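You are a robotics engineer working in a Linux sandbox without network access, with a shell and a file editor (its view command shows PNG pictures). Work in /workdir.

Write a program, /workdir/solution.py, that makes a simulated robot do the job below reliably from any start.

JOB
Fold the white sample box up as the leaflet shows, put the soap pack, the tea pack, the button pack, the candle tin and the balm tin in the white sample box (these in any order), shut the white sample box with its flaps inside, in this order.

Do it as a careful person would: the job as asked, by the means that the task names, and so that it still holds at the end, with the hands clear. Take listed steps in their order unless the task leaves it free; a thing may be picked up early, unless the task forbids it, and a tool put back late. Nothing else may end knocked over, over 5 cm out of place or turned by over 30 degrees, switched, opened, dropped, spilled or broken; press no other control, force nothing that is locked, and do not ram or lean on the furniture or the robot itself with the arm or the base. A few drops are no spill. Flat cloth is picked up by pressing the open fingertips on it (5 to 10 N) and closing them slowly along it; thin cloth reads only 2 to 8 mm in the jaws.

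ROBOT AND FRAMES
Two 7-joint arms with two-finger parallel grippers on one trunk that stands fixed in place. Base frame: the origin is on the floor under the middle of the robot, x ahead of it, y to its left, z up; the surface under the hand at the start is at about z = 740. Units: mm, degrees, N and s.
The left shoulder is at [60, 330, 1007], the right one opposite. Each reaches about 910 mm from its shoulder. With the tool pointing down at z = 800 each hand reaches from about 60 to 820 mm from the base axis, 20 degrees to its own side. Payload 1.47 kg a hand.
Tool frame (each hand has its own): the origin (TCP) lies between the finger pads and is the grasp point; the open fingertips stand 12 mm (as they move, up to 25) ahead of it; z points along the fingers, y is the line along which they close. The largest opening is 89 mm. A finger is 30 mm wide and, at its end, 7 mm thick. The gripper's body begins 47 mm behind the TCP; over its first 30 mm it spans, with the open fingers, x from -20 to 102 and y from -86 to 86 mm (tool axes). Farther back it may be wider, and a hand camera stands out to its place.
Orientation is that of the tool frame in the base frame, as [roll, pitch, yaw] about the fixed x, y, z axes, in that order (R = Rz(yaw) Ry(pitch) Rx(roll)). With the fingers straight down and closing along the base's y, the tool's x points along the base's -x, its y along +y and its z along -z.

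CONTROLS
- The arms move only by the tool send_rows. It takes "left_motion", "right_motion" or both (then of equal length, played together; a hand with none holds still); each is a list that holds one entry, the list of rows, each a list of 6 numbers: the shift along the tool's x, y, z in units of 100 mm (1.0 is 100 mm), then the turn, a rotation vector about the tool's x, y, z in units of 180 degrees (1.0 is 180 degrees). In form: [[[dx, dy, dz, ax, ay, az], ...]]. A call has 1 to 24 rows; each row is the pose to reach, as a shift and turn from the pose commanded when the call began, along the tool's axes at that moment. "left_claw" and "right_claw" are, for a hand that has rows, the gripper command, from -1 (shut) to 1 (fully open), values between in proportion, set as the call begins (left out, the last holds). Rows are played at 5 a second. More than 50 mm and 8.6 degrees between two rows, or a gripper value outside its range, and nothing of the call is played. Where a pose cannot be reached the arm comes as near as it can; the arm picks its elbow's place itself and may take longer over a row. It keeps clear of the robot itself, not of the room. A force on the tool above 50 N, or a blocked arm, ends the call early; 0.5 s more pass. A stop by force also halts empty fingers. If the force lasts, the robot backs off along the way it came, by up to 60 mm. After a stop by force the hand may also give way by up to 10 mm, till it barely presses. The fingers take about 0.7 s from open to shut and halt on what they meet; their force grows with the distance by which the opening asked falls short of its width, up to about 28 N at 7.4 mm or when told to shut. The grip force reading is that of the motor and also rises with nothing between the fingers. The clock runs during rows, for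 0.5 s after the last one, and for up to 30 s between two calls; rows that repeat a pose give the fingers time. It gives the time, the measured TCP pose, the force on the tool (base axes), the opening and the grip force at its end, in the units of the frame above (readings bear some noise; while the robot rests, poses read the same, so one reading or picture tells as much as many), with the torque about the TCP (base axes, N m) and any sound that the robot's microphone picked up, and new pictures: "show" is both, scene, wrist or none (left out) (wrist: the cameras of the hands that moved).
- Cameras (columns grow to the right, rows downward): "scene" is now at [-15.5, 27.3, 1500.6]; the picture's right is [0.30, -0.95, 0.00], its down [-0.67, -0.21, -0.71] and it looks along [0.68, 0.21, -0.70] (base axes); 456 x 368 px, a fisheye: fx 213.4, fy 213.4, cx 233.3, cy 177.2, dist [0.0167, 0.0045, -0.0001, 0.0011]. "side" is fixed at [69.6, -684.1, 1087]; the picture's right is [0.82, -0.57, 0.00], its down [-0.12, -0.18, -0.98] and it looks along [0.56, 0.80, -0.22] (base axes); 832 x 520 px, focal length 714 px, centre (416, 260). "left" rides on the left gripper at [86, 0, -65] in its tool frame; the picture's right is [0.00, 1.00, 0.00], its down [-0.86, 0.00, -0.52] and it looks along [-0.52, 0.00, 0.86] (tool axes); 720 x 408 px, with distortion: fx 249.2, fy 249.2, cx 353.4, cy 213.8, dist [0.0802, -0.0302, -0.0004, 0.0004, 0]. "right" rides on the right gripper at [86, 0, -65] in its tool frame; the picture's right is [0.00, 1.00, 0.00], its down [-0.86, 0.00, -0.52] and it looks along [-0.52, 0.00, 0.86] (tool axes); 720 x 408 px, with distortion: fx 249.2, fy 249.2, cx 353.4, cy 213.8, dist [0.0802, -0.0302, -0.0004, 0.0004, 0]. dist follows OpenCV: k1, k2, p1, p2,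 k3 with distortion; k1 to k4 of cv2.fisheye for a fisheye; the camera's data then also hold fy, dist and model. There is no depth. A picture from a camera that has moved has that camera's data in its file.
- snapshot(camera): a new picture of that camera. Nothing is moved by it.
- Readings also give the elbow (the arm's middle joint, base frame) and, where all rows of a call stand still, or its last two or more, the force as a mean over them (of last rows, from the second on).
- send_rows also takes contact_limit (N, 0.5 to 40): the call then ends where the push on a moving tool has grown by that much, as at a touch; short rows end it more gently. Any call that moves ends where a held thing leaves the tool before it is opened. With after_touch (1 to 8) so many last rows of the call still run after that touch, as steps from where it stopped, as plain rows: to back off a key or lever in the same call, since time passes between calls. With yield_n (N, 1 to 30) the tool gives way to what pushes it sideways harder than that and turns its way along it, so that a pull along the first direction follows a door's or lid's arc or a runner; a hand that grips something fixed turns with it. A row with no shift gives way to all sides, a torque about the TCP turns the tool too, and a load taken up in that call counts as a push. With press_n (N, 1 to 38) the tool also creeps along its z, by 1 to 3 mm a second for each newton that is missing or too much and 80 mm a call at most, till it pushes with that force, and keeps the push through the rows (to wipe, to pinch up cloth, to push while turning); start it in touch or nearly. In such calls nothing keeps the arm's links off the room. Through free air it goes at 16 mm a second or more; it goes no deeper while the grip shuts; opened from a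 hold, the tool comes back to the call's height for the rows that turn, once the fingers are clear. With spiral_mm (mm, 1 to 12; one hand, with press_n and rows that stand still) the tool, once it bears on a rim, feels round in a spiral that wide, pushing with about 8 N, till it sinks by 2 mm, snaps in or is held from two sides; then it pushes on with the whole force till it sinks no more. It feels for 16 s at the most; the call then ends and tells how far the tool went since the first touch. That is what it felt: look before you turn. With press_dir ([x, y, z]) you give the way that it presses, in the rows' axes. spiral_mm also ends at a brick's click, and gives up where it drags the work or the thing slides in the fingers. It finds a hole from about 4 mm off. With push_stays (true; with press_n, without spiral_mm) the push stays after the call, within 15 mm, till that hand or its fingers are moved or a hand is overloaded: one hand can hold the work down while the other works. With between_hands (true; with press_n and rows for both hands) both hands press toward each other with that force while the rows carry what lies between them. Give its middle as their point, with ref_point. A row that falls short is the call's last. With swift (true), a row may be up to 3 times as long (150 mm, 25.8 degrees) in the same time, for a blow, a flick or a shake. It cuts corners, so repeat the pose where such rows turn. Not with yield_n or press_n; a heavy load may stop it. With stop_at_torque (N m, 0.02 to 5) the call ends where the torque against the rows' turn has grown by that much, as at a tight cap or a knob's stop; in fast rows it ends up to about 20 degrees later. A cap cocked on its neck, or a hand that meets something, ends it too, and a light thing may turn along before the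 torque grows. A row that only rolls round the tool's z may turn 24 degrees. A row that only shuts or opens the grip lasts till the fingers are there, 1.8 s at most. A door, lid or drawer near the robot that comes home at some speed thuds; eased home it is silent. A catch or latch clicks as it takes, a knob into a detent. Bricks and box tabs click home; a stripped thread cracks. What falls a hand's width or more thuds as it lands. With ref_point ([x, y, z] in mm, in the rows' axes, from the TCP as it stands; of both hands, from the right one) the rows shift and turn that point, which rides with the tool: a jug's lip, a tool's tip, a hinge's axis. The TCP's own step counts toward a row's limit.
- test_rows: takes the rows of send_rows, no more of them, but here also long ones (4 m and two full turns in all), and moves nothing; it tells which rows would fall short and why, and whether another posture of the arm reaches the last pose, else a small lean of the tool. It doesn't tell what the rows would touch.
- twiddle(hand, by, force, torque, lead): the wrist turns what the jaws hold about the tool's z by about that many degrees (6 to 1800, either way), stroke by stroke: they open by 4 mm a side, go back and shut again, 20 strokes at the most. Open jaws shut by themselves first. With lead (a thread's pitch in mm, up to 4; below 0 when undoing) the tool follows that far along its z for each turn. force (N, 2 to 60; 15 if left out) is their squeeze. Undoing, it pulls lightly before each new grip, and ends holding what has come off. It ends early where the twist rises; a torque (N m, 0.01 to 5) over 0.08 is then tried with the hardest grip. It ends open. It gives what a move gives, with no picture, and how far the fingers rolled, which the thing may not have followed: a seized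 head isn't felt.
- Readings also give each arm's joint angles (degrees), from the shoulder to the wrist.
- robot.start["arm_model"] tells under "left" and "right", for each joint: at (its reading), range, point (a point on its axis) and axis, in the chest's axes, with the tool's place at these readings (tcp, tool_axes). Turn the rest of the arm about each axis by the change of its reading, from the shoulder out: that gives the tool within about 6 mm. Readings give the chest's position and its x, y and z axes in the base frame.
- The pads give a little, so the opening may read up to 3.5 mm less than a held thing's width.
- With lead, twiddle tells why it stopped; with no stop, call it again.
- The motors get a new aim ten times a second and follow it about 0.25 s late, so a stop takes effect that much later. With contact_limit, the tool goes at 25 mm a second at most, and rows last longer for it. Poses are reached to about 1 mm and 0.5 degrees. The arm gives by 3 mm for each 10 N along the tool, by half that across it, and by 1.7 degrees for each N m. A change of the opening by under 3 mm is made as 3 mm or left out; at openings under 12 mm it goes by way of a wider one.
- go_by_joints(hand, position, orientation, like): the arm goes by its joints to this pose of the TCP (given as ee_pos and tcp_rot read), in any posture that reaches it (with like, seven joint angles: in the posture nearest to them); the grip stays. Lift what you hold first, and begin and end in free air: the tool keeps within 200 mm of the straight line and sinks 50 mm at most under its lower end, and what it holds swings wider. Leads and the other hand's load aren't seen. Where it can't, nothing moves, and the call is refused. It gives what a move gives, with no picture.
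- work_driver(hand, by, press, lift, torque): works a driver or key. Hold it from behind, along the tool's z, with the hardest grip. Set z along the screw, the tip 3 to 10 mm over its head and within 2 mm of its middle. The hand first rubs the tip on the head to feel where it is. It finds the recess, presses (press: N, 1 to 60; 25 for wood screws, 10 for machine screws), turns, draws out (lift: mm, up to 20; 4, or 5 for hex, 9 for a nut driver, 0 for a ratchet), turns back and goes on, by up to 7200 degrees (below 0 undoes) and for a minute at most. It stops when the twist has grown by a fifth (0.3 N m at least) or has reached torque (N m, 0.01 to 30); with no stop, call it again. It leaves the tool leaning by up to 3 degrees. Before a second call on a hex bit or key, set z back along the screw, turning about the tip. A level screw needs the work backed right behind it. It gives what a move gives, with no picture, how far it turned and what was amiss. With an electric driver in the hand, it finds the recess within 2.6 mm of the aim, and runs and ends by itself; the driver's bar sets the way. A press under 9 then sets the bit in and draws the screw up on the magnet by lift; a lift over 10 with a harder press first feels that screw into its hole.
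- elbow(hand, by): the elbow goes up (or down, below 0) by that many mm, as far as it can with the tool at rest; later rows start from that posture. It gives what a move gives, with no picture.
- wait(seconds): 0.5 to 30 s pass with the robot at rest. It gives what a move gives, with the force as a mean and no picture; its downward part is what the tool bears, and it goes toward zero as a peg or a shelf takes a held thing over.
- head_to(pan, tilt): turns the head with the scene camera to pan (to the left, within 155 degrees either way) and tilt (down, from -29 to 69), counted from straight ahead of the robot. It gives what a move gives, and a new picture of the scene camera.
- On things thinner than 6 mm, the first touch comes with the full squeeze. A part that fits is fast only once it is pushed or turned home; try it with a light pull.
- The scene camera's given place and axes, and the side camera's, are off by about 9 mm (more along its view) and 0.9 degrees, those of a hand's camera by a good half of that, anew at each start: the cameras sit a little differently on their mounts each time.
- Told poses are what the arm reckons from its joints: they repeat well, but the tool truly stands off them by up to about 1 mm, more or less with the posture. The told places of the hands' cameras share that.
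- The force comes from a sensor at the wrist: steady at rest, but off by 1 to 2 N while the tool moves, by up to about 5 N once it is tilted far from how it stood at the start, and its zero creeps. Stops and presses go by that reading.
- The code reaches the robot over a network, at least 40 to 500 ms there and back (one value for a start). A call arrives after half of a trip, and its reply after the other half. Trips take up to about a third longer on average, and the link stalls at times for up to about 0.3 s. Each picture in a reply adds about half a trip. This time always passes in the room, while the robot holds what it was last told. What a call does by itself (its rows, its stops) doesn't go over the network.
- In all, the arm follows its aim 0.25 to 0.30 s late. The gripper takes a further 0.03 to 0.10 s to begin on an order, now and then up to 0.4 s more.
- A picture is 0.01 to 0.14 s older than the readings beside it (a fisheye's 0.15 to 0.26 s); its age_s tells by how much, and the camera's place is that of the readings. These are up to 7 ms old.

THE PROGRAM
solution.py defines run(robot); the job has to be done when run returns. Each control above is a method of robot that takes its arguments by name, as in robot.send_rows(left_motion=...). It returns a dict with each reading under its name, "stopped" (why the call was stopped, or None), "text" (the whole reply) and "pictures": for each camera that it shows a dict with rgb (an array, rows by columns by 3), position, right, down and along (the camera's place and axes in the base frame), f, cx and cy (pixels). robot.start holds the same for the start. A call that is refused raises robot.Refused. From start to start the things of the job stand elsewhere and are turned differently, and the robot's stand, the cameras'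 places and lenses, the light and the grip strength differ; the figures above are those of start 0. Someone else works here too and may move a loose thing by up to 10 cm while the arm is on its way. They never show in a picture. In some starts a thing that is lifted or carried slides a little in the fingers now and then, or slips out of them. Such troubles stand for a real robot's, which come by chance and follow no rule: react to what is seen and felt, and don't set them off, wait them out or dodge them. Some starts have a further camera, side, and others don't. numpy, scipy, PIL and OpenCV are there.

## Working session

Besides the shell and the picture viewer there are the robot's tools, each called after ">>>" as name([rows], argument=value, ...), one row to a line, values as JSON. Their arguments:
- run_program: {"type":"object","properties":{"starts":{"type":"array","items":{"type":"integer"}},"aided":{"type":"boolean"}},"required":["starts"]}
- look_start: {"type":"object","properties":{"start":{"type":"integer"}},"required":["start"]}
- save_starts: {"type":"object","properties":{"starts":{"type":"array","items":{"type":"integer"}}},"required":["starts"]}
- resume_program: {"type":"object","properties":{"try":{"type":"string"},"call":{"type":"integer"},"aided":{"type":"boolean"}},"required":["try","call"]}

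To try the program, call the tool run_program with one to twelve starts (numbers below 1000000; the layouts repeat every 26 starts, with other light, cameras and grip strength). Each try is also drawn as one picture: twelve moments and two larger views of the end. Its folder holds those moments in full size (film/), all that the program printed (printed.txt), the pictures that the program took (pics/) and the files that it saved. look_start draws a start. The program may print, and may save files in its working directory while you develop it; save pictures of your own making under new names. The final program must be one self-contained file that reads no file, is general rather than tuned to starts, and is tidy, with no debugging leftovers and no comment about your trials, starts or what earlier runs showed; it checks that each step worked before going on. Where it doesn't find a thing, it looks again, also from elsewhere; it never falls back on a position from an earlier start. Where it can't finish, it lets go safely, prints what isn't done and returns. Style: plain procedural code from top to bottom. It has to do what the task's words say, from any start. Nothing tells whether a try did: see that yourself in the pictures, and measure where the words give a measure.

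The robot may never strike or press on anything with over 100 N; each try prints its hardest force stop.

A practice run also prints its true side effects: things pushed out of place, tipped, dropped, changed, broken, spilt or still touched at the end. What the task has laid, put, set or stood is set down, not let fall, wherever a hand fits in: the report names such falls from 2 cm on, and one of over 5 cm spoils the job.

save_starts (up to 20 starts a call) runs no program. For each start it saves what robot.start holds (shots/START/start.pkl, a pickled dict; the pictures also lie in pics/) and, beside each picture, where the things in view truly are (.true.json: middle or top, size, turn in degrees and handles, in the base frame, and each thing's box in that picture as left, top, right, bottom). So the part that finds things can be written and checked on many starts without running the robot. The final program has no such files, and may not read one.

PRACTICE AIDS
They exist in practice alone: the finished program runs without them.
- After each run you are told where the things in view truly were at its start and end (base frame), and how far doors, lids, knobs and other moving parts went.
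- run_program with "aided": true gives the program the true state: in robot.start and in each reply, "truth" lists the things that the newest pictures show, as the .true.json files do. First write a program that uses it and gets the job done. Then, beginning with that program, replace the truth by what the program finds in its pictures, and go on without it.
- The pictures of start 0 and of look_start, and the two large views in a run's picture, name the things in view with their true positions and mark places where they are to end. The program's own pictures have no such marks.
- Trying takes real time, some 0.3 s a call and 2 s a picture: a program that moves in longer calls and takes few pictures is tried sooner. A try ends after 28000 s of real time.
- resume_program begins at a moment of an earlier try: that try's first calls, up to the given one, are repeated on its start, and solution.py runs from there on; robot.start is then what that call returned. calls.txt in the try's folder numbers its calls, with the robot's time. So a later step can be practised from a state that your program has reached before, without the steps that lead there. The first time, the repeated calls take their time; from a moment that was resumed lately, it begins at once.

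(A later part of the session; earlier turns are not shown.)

>>> run_program(starts=[118,119,120,121,122,123,124])

```text
start 118: the program ran to its end; ended at 1159 s after 606 calls; force stops 0; side effects: none; picture: runs/112_start118/film.png
truly, at the start (base frame, mm): white sample box middle [556.0, 205.0, 741.0], turned 22.0 degrees; soap pack middle [476.0, -149.0, 749.0], turned -93.0 degrees; white sample box inside top [556.0, 206.0, 743.0], turned 22.0 degrees; tea pack middle [551.0, -76.0, 749.0], turned -80.0 degrees; button pack middle [422.0, -25.0, 748.0], turned -128.0 degrees; candle tin middle [785.0, -98.0, 749.0], turned -62.0 degrees; balm tin middle [370.0, -113.0, 749.0], turned 70.0 degrees; white sample box left back ear middle [413.0, 258.0, 741.0], turned to 0.0 degrees (shut 90.0, open 0.0); white sample box left side middle [451.0, 163.0, 741.0], turned to -0.0 degrees (shut 90.0, open 0.0); white sample box back wall middle [518.0, 301.0, 741.0], turned to -0.0 degrees (shut 90.0, open 0.0); white sample box left lid wing middle [385.0, 357.0, 741.0], turned to 0.0 degrees (shut 90.0, open 0.0); white sample box left front ear middle [490.0, 68.0, 741.0], turned to -0.0 degrees (shut 90.0, open 0.0); white sample box lid middle [482.0, 392.0, 741.0], turned to 0.0 degrees (shut 90.0, open 0.0); white sample box front wall middle [595.0, 109.0, 741.0], turned to -0.0 degrees (shut 90.0, open 0.0); white sample box wall top middle [606.0, 81.0, 741.0], turned to -0.0 degrees (shut 90.0, open 0.0); white sample box right back ear middle [623.0, 342.0, 741.0], turned to 0.0 degrees (shut 90.0, open 0.0)
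truly, at the end (base frame, mm): white sample box middle [464.0, -147.0, 741.0], turned 0.0 degrees; soap pack middle [410.0, -172.0, 752.0], turned -90.0 degrees; white sample box inside top [464.0, -145.0, 743.0], turned 0.0 degrees; tea pack middle [516.0, -171.0, 752.0], turned -90.0 degrees; button pack middle [461.0, -163.0, 751.0], turned 180.0 degrees; candle tin middle [429.0, -111.0, 752.0], turned -80.0 degrees; balm tin middle [496.0, -109.0, 752.0], turned 30.0 degrees; white sample box wall top middle [464.0, -220.0, 795.0], turned to 88.3 degrees (shut 90.0, open 0.0); white sample box right front ear middle [521.0, -220.0, 768.0], turned to 89.6 degrees (shut 90.0, open 0.0); white sample box front wall middle [464.0, -224.0, 768.0], turned to 89.5 degrees (shut 90.0, open 0.0); white sample box inner wall middle [464.0, -216.0, 769.0], turned to 90.9 degrees (shut 90.0, open 0.0); white sample box lid flap middle [464.0, -213.0, 770.0], turned to 88.7 degrees (shut 90.0, open 0.0); white sample box lid middle [464.0, -142.0, 793.0], turned to 91.5 degrees (shut 90.0, open 0.0); white sample box left front ear middle [407.0, -220.0, 768.0], turned to 89.6 degrees (shut 90.0, open 0.0); white sample box right lid wing middle [546.0, -144.0, 773.0], turned to 89.0 degrees (shut 90.0, open 0.0); white sample box right side middle [551.0, -147.0, 768.0], turned to 89.7 degrees (shut 90.0, open 0.0)
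truly, parts that move: white sample box left back ear turns from 90 (shut) to 0 (open) degrees: 0 at the start, -26.4 to 153.1 on the way, 89.6 at the end; white sample box left side turns from 90 (shut) to 0 (open) degrees: -0 at the start, -0 to 145.7 on the way, 89.4 at the end; white sample box back wall turns from 90 (shut) to 0 (open) degrees: -0 at the start, -1.3 to 90.5 on the way, 89.6 at the end; white sample box left lid wing turns from 90 (shut) to 0 (open) degrees: 0 at the start, 0 to 145 on the way, 88 at the end; white sample box left front ear turns from 90 (shut) to 0 (open) degrees: -0 at the start, -26.5 to 151.6 on the way, 89.6 at the end; white sample box lid turns from 90 (shut) to 0 (open) degrees: 0 at the start, -0.2 to 91.5 on the way, 91.5 at the end; white sample box front wall turns from 90 (shut) to 0 (open) degrees: -0 at the start, -0 to 90.5 on the way, 89.5 at the end; white sample box wall top turns from 90 (shut) to 0 (open) degrees: -0 at the start, -0 to 97.8 on the way, 88.3 at the end
The box is folded, packed and shut.

start 119: the program ran to its end; ended at 986 s after 511 calls; force stops 0; side effects: none; picture: runs/112_start119/film.png
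truly, at the start (base frame, mm): white sample box middle [492.0, 57.0, 741.0], turned 69.0 degrees; soap pack middle [739.0, -103.0, 749.0], turned -47.0 degrees; white sample box inside top [491.0, 58.0, 743.0], turned 69.0 degrees; tea pack middle [492.0, -211.0, 749.0], turned -173.0 degrees; button pack middle [691.0, -318.0, 748.0], turned -99.0 degrees; candle tin middle [449.0, -125.0, 749.0], turned 82.0 degrees; balm tin middle [621.0, -138.0, 749.0], turned -5.0 degrees; white sample box back wall middle [396.0, 94.0, 741.0], turned to -0.0 degrees (shut 90.0, open 0.0); white sample box right back ear middle [437.0, 199.0, 741.0], turned to 0.0 degrees (shut 90.0, open 0.0); white sample box right side middle [533.0, 163.0, 741.0], turned to -0.0 degrees (shut 90.0, open 0.0); white sample box lid middle [304.0, 129.0, 741.0], turned to 0.0 degrees (shut 90.0, open 0.0); white sample box right lid wing middle [338.0, 226.0, 741.0], turned to 0.0 degrees (shut 90.0, open 0.0); white sample box left back ear middle [356.0, -12.0, 741.0], turned to 0.0 degrees (shut 90.0, open 0.0); white sample box left side middle [452.0, -48.0, 741.0], turned to -0.0 degrees (shut 90.0, open 0.0); white sample box front wall middle [589.0, 21.0, 741.0], turned to -0.0 degrees (shut 90.0, open 0.0); white sample box right front ear middle [629.0, 126.0, 741.0], turned to -0.0 degrees (shut 90.0, open 0.0)
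truly, at the end (base frame, mm): white sample box middle [464.0, -138.0, 741.0], turned 0.0 degrees; soap pack middle [411.0, -162.0, 752.0], turned -90.0 degrees; white sample box inside top [464.0, -137.0, 743.0], turned 0.0 degrees; tea pack middle [520.0, -162.0, 752.0], turned 90.0 degrees; button pack middle [464.0, -161.0, 751.0], turned -180.0 degrees; candle tin middle [432.0, -102.0, 752.0], turned 54.0 degrees; balm tin middle [498.0, -102.0, 752.0], turned -27.0 degrees; white sample box wall top middle [464.0, -212.0, 794.0], turned to 91.3 degrees (shut 90.0, open 0.0); white sample box right front ear middle [522.0, -212.0, 768.0], turned to 89.6 degrees (shut 90.0, open 0.0); white sample box front wall middle [464.0, -215.0, 768.0], turned to 89.5 degrees (shut 90.0, open 0.0); white sample box inner wall middle [464.0, -208.0, 768.0], turned to 88.0 degrees (shut 90.0, open 0.0); white sample box lid flap middle [464.0, -204.0, 767.0], turned to 87.7 degrees (shut 90.0, open 0.0); white sample box lid middle [464.0, -133.0, 792.0], turned to 92.5 degrees (shut 90.0, open 0.0); white sample box left front ear middle [407.0, -212.0, 768.0], turned to 89.6 degrees (shut 90.0, open 0.0); white sample box right lid wing middle [547.0, -135.0, 771.0], turned to 88.5 degrees (shut 90.0, open 0.0); white sample box right side middle [551.0, -138.0, 768.0], turned to 89.5 degrees (shut 90.0, open 0.0)
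truly, parts that move: white sample box back wall turns from 90 (shut) to 0 (open) degrees: -0 at the start, -0.2 to 90.5 on the way, 89.8 at the end; white sample box right back ear turns from 90 (shut) to 0 (open) degrees: 0 at the start, -27.9 to 153.1 on the way, 89.6 at the end; white sample box right side turns from 90 (shut) to 0 (open) degrees: -0 at the start, -0 to 146.9 on the way, 89.5 at the end; white sample box lid turns from 90 (shut) to 0 (open) degrees: 0 at the start, -0.4 to 92.5 on the way, 92.5 at the end; white sample box right lid wing turns from 90 (shut) to 0 (open) degrees: 0 at the start, 0 to 148.8 on the way, 88.5 at the end; white sample box left back ear turns from 90 (shut) to 0 (open) degrees: 0 at the start, -29 to 150.9 on the way, 89.6 at the end; white sample box left side turns from 90 (shut) to 0 (open) degrees: -0 at the start, -0 to 147.1 on the way, 89.5 at the end; white sample box front wall turns from 90 (shut) to 0 (open) degrees: -0 at the start, -0.1 to 90 on the way, 89.5 at the end
The box is folded, packed and shut.

start 120: the program ran to its end; ended at 1085 s after 486 calls; force stops 0; side effects: none; picture: runs/112_start120/film.png
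truly, at the start (base frame, mm): white sample box middle [522.0, 227.0, 741.0], turned 71.0 degrees; soap pack middle [562.0, -30.0, 749.0], turned 84.0 degrees; white sample box inside top [520.0, 227.0, 743.0], turned 71.0 degrees; tea pack middle [442.0, -53.0, 749.0], turned 34.0 degrees; button pack middle [729.0, -140.0, 748.0], turned 12.0 degrees; candle tin middle [708.0, 11.0, 749.0], turned 114.0 degrees; balm tin middle [575.0, -137.0, 749.0], turned 24.0 degrees; white sample box back wall middle [424.0, 261.0, 741.0], turned to -0.0 degrees (shut 90.0, open 0.0); white sample box right back ear middle [463.0, 367.0, 741.0], turned to 0.0 degrees (shut 90.0, open 0.0); white sample box right side middle [559.0, 333.0, 741.0], turned to -0.0 degrees (shut 90.0, open 0.0); white sample box lid middle [332.0, 293.0, 741.0], turned to 0.0 degrees (shut 90.0, open 0.0); white sample box left back ear middle [388.0, 154.0, 741.0], turned to 0.0 degrees (shut 90.0, open 0.0); white sample box left side middle [484.0, 120.0, 741.0], turned to -0.0 degrees (shut 90.0, open 0.0); white sample box right lid wing middle [363.0, 391.0, 741.0], turned to 0.0 degrees (shut 90.0, open 0.0); white sample box front wall middle [619.0, 192.0, 741.0], turned to -0.0 degrees (shut 90.0, open 0.0); white sample box left lid wing middle [295.0, 198.0, 741.0], turned to 0.0 degrees (shut 90.0, open 0.0)
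truly, at the end (base frame, mm): white sample box middle [466.0, -137.0, 741.0], turned 0.0 degrees; soap pack middle [411.0, -159.0, 752.0], turned -91.0 degrees; white sample box inside top [466.0, -135.0, 743.0], turned 0.0 degrees; tea pack middle [519.0, -159.0, 752.0], turned -91.0 degrees; button pack middle [461.0, -160.0, 751.0], turned 0.0 degrees; candle tin middle [431.0, -100.0, 752.0], turned 96.0 degrees; balm tin middle [499.0, -99.0, 752.0], turned -1.0 degrees; white sample box wall top middle [466.0, -210.0, 795.0], turned to 90.2 degrees (shut 90.0, open 0.0); white sample box right front ear middle [523.0, -210.0, 768.0], turned to 89.6 degrees (shut 90.0, open 0.0); white sample box front wall middle [466.0, -213.0, 768.0], turned to 89.5 degrees (shut 90.0, open 0.0); white sample box inner wall middle [466.0, -206.0, 768.0], turned to 89.0 degrees (shut 90.0, open 0.0); white sample box lid flap middle [466.0, -203.0, 766.0], turned to 87.6 degrees (shut 90.0, open 0.0); white sample box lid middle [466.0, -131.0, 792.0], turned to 92.6 degrees (shut 90.0, open 0.0); white sample box left front ear middle [408.0, -210.0, 768.0], turned to 89.6 degrees (shut 90.0, open 0.0); white sample box right lid wing middle [549.0, -134.0, 771.0], turned to 88.0 degrees (shut 90.0, open 0.0); white sample box right side middle [553.0, -137.0, 768.0], turned to 89.5 degrees (shut 90.0, open 0.0)
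truly, parts that move: white sample box back wall turns from 90 (shut) to 0 (open) degrees: -0 at the start, -0.2 to 90.5 on the way, 89.8 at the end; white sample box right back ear turns from 90 (shut) to 0 (open) degrees: 0 at the start, -27.9 to 151.8 on the way, 89.6 at the end; white sample box right side turns from 90 (shut) to 0 (open) degrees: -0 at the start, -0 to 146.9 on the way, 89.5 at the end; white sample box lid turns from 90 (shut) to 0 (open) degrees: 0 at the start, -0.3 to 92.6 on the way, 92.6 at the end; white sample box left back ear turns from 90 (shut) to 0 (open) degrees: 0 at the start, -27.9 to 151.5 on the way, 89.6 at the end; white sample box left side turns from 90 (shut) to 0 (open) degrees: -0 at the start, -0 to 146.4 on the way, 89.5 at the end; white sample box right lid wing turns from 90 (shut) to 0 (open) degrees: 0 at the start, 0 to 147.6 on the way, 88 at the end; white sample box front wall turns from 90 (shut) to 0 (open) degrees: -0 at the start, -0 to 90 on the way, 89.5 at the end
The box is folded, packed and shut.

start 121: the program ran to its end; ended at 1018 s after 512 calls; force stops 0; side effects: none; picture: runs/112_start121/film.png
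truly, at the start (base frame, mm): white sample box middle [512.0, 49.0, 741.0], turned 124.0 degrees; soap pack middle [468.0, -284.0, 749.0], turned -82.0 degrees; white sample box inside top [511.0, 48.0, 743.0], turned 124.0 degrees; tea pack middle [658.0, -243.0, 749.0], turned -82.0 degrees; button pack middle [744.0, -45.0, 748.0], turned -97.0 degrees; candle tin middle [620.0, -131.0, 749.0], turned -68.0 degrees; balm tin middle [538.0, -200.0, 749.0], turned -10.0 degrees; white sample box right side middle [449.0, 143.0, 741.0], turned to -0.0 degrees (shut 90.0, open 0.0); white sample box right back ear middle [364.0, 85.0, 741.0], turned to 0.0 degrees (shut 90.0, open 0.0); white sample box back wall middle [427.0, -9.0, 741.0], turned to -0.0 degrees (shut 90.0, open 0.0); white sample box right front ear middle [534.0, 200.0, 741.0], turned to -0.0 degrees (shut 90.0, open 0.0); white sample box front wall middle [598.0, 107.0, 741.0], turned to -0.0 degrees (shut 90.0, open 0.0); white sample box left lid wing middle [400.0, -150.0, 741.0], turned to 0.0 degrees (shut 90.0, open 0.0); white sample box wall top middle [622.0, 124.0, 741.0], turned to -0.0 degrees (shut 90.0, open 0.0); white sample box right lid wing middle [285.0, 19.0, 741.0], turned to 0.0 degrees (shut 90.0, open 0.0); white sample box left side middle [576.0, -44.0, 741.0], turned to -0.0 degrees (shut 90.0, open 0.0)
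truly, at the end (base frame, mm): white sample box middle [466.0, -137.0, 741.0], turned 0.0 degrees; soap pack middle [410.0, -160.0, 752.0], turned -90.0 degrees; white sample box inside top [466.0, -135.0, 743.0], turned 0.0 degrees; tea pack middle [518.0, -159.0, 752.0], turned -90.0 degrees; button pack middle [463.0, -159.0, 751.0], turned 180.0 degrees; candle tin middle [431.0, -100.0, 752.0], turned -93.0 degrees; balm tin middle [498.0, -99.0, 752.0], turned -29.0 degrees; white sample box wall top middle [466.0, -210.0, 794.0], turned to 91.3 degrees (shut 90.0, open 0.0); white sample box right front ear middle [523.0, -210.0, 768.0], turned to 89.6 degrees (shut 90.0, open 0.0); white sample box front wall middle [466.0, -214.0, 768.0], turned to 89.5 degrees (shut 90.0, open 0.0); white sample box lid flap middle [466.0, -202.0, 770.0], turned to 86.6 degrees (shut 90.0, open 0.0); white sample box inner wall middle [466.0, -206.0, 768.0], turned to 88.0 degrees (shut 90.0, open 0.0); white sample box lid middle [466.0, -130.0, 793.0], turned to 93.1 degrees (shut 90.0, open 0.0); white sample box left front ear middle [408.0, -210.0, 768.0], turned to 89.6 degrees (shut 90.0, open 0.0); white sample box right lid wing middle [548.0, -133.0, 773.0], turned to 89.9 degrees (shut 90.0, open 0.0); white sample box right side middle [553.0, -137.0, 768.0], turned to 89.6 degrees (shut 90.0, open 0.0)
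truly, parts that move: white sample box right side turns from 90 (shut) to 0 (open) degrees: -0 at the start, -0 to 147.9 on the way, 89.6 at the end; white sample box right back ear turns from 90 (shut) to 0 (open) degrees: 0 at the start, -32.2 to 152.6 on the way, 89.5 at the end; white sample box back wall turns from 90 (shut) to 0 (open) degrees: -0 at the start, -0.2 to 90.5 on the way, 87.6 at the end; white sample box right front ear turns from 90 (shut) to 0 (open) degrees: -0 at the start, -32.3 to 149.8 on the way, 89.6 at the end; white sample box front wall turns from 90 (shut) to 0 (open) degrees: -0 at the start, -0.1 to 89.9 on the way, 89.5 at the end; white sample box left lid wing turns from 90 (shut) to 0 (open) degrees: 0 at the start, 0 to 148.4 on the way, 88.1 at the end; white sample box wall top turns from 90 (shut) to 0 (open) degrees: -0 at the start, -0 to 97.4 on the way, 91.3 at the end; white sample box right lid wing turns from 90 (shut) to 0 (open) degrees: 0 at the start, 0 to 151.1 on the way, 89.9 at the end
The box is folded, packed and shut.

start 122: the program ran to its end; ended at 977 s after 489 calls; force stops 0; side effects: none; picture: runs/112_start122/film.png
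truly, at the start (base frame, mm): white sample box middle [491.0, 38.0, 741.0], turned -40.0 degrees; soap pack middle [433.0, -183.0, 749.0], turned -141.0 degrees; white sample box inside top [492.0, 39.0, 743.0], turned -40.0 degrees; tea pack middle [479.0, -310.0, 749.0], turned -139.0 degrees; button pack middle [763.0, -80.0, 748.0], turned -161.0 degrees; candle tin middle [593.0, -217.0, 749.0], turned 36.0 degrees; balm tin middle [681.0, -173.0, 749.0], turned 55.0 degrees; white sample box left side middle [404.0, 111.0, 741.0], turned to -0.0 degrees (shut 90.0, open 0.0); white sample box left back ear middle [470.0, 189.0, 741.0], turned to 0.0 degrees (shut 90.0, open 0.0); white sample box back wall middle [557.0, 117.0, 741.0], turned to -0.0 degrees (shut 90.0, open 0.0); white sample box left front ear middle [338.0, 32.0, 741.0], turned to -0.0 degrees (shut 90.0, open 0.0); white sample box left lid wing middle [544.0, 260.0, 741.0], turned to 0.0 degrees (shut 90.0, open 0.0); white sample box front wall middle [424.0, -41.0, 741.0], turned to -0.0 degrees (shut 90.0, open 0.0); white sample box inner wall middle [386.0, -86.0, 741.0], turned to -0.0 degrees (shut 90.0, open 0.0); white sample box lid middle [620.0, 192.0, 741.0], turned to 0.0 degrees (shut 90.0, open 0.0); white sample box right front ear middle [511.0, -113.0, 741.0], turned to -0.0 degrees (shut 90.0, open 0.0)
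truly, at the end (base frame, mm): white sample box middle [464.0, -136.0, 741.0], turned 0.0 degrees; soap pack middle [409.0, -155.0, 752.0], turned 89.0 degrees; white sample box inside top [464.0, -134.0, 743.0], turned 0.0 degrees; tea pack middle [518.0, -156.0, 752.0], turned 89.0 degrees; button pack middle [458.0, -159.0, 751.0], turned 179.0 degrees; candle tin middle [429.0, -99.0, 752.0], turned 14.0 degrees; balm tin middle [496.0, -99.0, 752.0], turned 35.0 degrees; white sample box wall top middle [464.0, -209.0, 795.0], turned to 90.1 degrees (shut 90.0, open 0.0); white sample box right front ear middle [521.0, -210.0, 768.0], turned to 89.6 degrees (shut 90.0, open 0.0); white sample box front wall middle [464.0, -213.0, 768.0], turned to 89.5 degrees (shut 90.0, open 0.0); white sample box inner wall middle [464.0, -206.0, 768.0], turned to 89.1 degrees (shut 90.0, open 0.0); white sample box lid flap middle [464.0, -202.0, 766.0], turned to 87.4 degrees (shut 90.0, open 0.0); white sample box lid middle [464.0, -131.0, 791.0], turned to 92.7 degrees (shut 90.0, open 0.0); white sample box left front ear middle [406.0, -209.0, 768.0], turned to 89.6 degrees (shut 90.0, open 0.0); white sample box right lid wing middle [547.0, -134.0, 771.0], turned to 88.5 degrees (shut 90.0, open 0.0); white sample box right side middle [551.0, -136.0, 768.0], turned to 89.5 degrees (shut 90.0, open 0.0)
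truly, parts that move: white sample box left side turns from 90 (shut) to 0 (open) degrees: -0 at the start, -0 to 149.4 on the way, 89.5 at the end; white sample box left back ear turns from 90 (shut) to 0 (open) degrees: 0 at the start, -39.1 to 152.7 on the way, 89.6 at the end; white sample box back wall turns from 90 (shut) to 0 (open) degrees: -0 at the start, -0.2 to 90.5 on the way, 89.8 at the end; white sample box left front ear turns from 90 (shut) to 0 (open) degrees: -0 at the start, -39.2 to 150.9 on the way, 89.6 at the end; white sample box left lid wing turns from 90 (shut) to 0 (open) degrees: 0 at the start, 0 to 150 on the way, 89.1 at the end; white sample box front wall turns from 90 (shut) to 0 (open) degrees: -0 at the start, -0.1 to 90 on the way, 89.5 at the end; white sample box inner wall turns from 90 (shut) to 0 (open) degrees: -0 at the start, -0 to 108.1 on the way, 89.1 at the end; white sample box lid turns from 90 (shut) to 0 (open) degrees: 0 at the start, -0.4 to 92.7 on the way, 92.7 at the end
The box is folded, packed and shut.

start 123: the program ran to its end; ended at 1122 s after 510 calls; force stops 0; side effects: none; picture: runs/112_start123/film.png
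truly, at the start (base frame, mm): white sample box middle [512.0, 206.0, 741.0], turned 79.0 degrees; soap pack middle [614.0, -21.0, 749.0], turned 106.0 degrees; white sample box inside top [510.0, 206.0, 743.0], turned 79.0 degrees; tea pack middle [721.0, -146.0, 749.0], turned -15.0 degrees; button pack middle [856.0, -34.0, 748.0], turned -15.0 degrees; candle tin middle [710.0, 9.0, 749.0], turned -138.0 degrees; balm tin middle [511.0, -23.0, 749.0], turned -115.0 degrees; white sample box back wall middle [410.0, 226.0, 741.0], turned to -0.0 degrees (shut 90.0, open 0.0); white sample box lid middle [314.0, 245.0, 741.0], turned to -0.0 degrees (shut 90.0, open 0.0); white sample box right back ear middle [433.0, 337.0, 741.0], turned to 0.0 degrees (shut 90.0, open 0.0); white sample box right lid wing middle [331.0, 346.0, 741.0], turned to 0.0 degrees (shut 90.0, open 0.0); white sample box left back ear middle [389.0, 115.0, 741.0], turned to 0.0 degrees (shut 90.0, open 0.0); white sample box left lid wing middle [291.0, 146.0, 741.0], turned to 0.0 degrees (shut 90.0, open 0.0); white sample box right side middle [534.0, 317.0, 741.0], turned to -0.0 degrees (shut 90.0, open 0.0); white sample box lid flap middle [223.0, 263.0, 741.0], turned to -0.0 degrees (shut 90.0, open 0.0); white sample box left side middle [490.0, 95.0, 741.0], turned to -0.0 degrees (shut 90.0, open 0.0)
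truly, at the end (base frame, mm): white sample box middle [472.0, -137.0, 741.0], turned 1.0 degrees; soap pack middle [415.0, -162.0, 752.0], turned 91.0 degrees; white sample box inside top [472.0, -135.0, 743.0], turned 1.0 degrees; tea pack middle [523.0, -160.0, 752.0], turned -90.0 degrees; button pack middle [468.0, -159.0, 751.0], turned 0.0 degrees; candle tin middle [436.0, -100.0, 752.0], turned -179.0 degrees; balm tin middle [502.0, -99.0, 752.0], turned -156.0 degrees; white sample box wall top middle [473.0, -211.0, 795.0], turned to 89.4 degrees (shut 90.0, open 0.0); white sample box right front ear middle [530.0, -210.0, 768.0], turned to 89.6 degrees (shut 90.0, open 0.0); white sample box front wall middle [473.0, -214.0, 768.0], turned to 89.5 degrees (shut 90.0, open 0.0); white sample box inner wall middle [473.0, -207.0, 768.0], turned to 89.8 degrees (shut 90.0, open 0.0); white sample box lid flap middle [473.0, -203.0, 766.0], turned to 86.7 degrees (shut 90.0, open 0.0); white sample box left front ear middle [415.0, -211.0, 768.0], turned to 89.6 degrees (shut 90.0, open 0.0); white sample box lid middle [472.0, -131.0, 792.0], turned to 93.3 degrees (shut 90.0, open 0.0); white sample box right lid wing middle [554.0, -133.0, 771.0], turned to 90.0 degrees (shut 90.0, open 0.0); white sample box right side middle [558.0, -136.0, 768.0], turned to 89.9 degrees (shut 90.0, open 0.0)
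truly, parts that move: white sample box back wall turns from 90 (shut) to 0 (open) degrees: -0 at the start, -0.2 to 90.5 on the way, 89.1 at the end; white sample box lid turns from 90 (shut) to 0 (open) degrees: -0 at the start, -0.4 to 93.3 on the way, 93.3 at the end; white sample box right back ear turns from 90 (shut) to 0 (open) degrees: 0 at the start, -48.6 to 152 on the way, 89.6 at the end; white sample box right lid wing turns from 90 (shut) to 0 (open) degrees: 0 at the start, 0 to 151.2 on the way, 90 at the end; white sample box left back ear turns from 90 (shut) to 0 (open) degrees: 0 at the start, -26.3 to 152.4 on the way, 89.6 at the end; white sample box left lid wing turns from 90 (shut) to 0 (open) degrees: 0 at the start, 0 to 148.3 on the way, 88.2 at the end; white sample box right side turns from 90 (shut) to 0 (open) degrees: -0 at the start, -0 to 152 on the way, 89.9 at the end; white sample box lid flap turns from 90 (shut) to 0 (open) degrees: -0 at the start, -0 to 131.3 on the way, 86.7 at the end
The box is folded, packed and shut.

start 124: the program ran to its end; ended at 1097 s after 502 calls; force stops 0; side effects: none; picture: runs/112_start124/film.png
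truly, at the start (base frame, mm): white sample box middle [644.0, 177.0, 741.0], turned 21.0 degrees; soap pack middle [541.0, -59.0, 749.0], turned -9.0 degrees; white sample box inside top [643.0, 178.0, 743.0], turned 21.0 degrees; tea pack middle [739.0, -214.0, 749.0], turned 103.0 degrees; button pack middle [777.0, -21.0, 748.0], turned 60.0 degrees; candle tin middle [733.0, -104.0, 749.0], turned 44.0 degrees; balm tin middle [639.0, -105.0, 749.0], turned -160.0 degrees; white sample box left back ear middle [501.0, 232.0, 741.0], turned to 0.0 degrees (shut 90.0, open 0.0); white sample box left lid wing middle [475.0, 331.0, 741.0], turned to 0.0 degrees (shut 90.0, open 0.0); white sample box left side middle [538.0, 136.0, 741.0], turned to -0.0 degrees (shut 90.0, open 0.0); white sample box left front ear middle [575.0, 40.0, 741.0], turned to -0.0 degrees (shut 90.0, open 0.0); white sample box back wall middle [607.0, 273.0, 741.0], turned to -0.0 degrees (shut 90.0, open 0.0); white sample box lid middle [571.0, 365.0, 741.0], turned to 0.0 degrees (shut 90.0, open 0.0); white sample box lid flap middle [538.0, 452.0, 741.0], turned to 0.0 degrees (shut 90.0, open 0.0); white sample box inner wall middle [702.0, 25.0, 741.0], turned to -0.0 degrees (shut 90.0, open 0.0); white sample box wall top middle [692.0, 53.0, 741.0], turned to -0.0 degrees (shut 90.0, open 0.0)
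truly, at the end (base frame, mm): white sample box middle [473.0, -137.0, 741.0], turned 0.0 degrees; soap pack middle [417.0, -159.0, 752.0], turned -90.0 degrees; white sample box inside top [473.0, -135.0, 743.0], turned 0.0 degrees; tea pack middle [525.0, -159.0, 752.0], turned 90.0 degrees; button pack middle [468.0, -158.0, 751.0], turned 0.0 degrees; candle tin middle [437.0, -99.0, 752.0], turned 16.0 degrees; balm tin middle [505.0, -99.0, 752.0], turned 178.0 degrees; white sample box wall top middle [473.0, -210.0, 795.0], turned to 89.4 degrees (shut 90.0, open 0.0); white sample box right front ear middle [530.0, -210.0, 768.0], turned to 89.6 degrees (shut 90.0, open 0.0); white sample box front wall middle [473.0, -213.0, 768.0], turned to 89.5 degrees (shut 90.0, open 0.0); white sample box inner wall middle [473.0, -206.0, 768.0], turned to 89.9 degrees (shut 90.0, open 0.0); white sample box lid flap middle [473.0, -202.0, 767.0], turned to 86.7 degrees (shut 90.0, open 0.0); white sample box left front ear middle [415.0, -210.0, 768.0], turned to 89.6 degrees (shut 90.0, open 0.0); white sample box lid middle [473.0, -131.0, 792.0], turned to 93.3 degrees (shut 90.0, open 0.0); white sample box right lid wing middle [554.0, -133.0, 771.0], turned to 91.2 degrees (shut 90.0, open 0.0); white sample box right side middle [559.0, -137.0, 768.0], turned to 89.9 degrees (shut 90.0, open 0.0)
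truly, parts that move: white sample box left back ear turns from 90 (shut) to 0 (open) degrees: 0 at the start, -27.9 to 152.4 on the way, 89.5 at the end; white sample box left lid wing turns from 90 (shut) to 0 (open) degrees: 0 at the start, 0 to 146.8 on the way, 88 at the end; white sample box left side turns from 90 (shut) to 0 (open) degrees: -0 at the start, -0 to 146.9 on the way, 89.6 at the end; white sample box left front ear turns from 90 (shut) to 0 (open) degrees: -0 at the start, -27.9 to 151.8 on the way, 89.6 at the end; white sample box back wall turns from 90 (shut) to 0 (open) degrees: -0 at the start, -0.4 to 90.5 on the way, 89 at the end; white sample box lid turns from 90 (shut) to 0 (open) degrees: 0 at the start, -0.3 to 93.3 on the way, 93.3 at the end; white sample box lid flap turns from 90 (shut) to 0 (open) degrees: 0 at the start, 0 to 130.3 on the way, 86.7 at the end; white sample box inner wall turns from 90 (shut) to 0 (open) degrees: -0 at the start, -0 to 108.9 on the way, 89.9 at the end
The box is folded, packed and shut.
```

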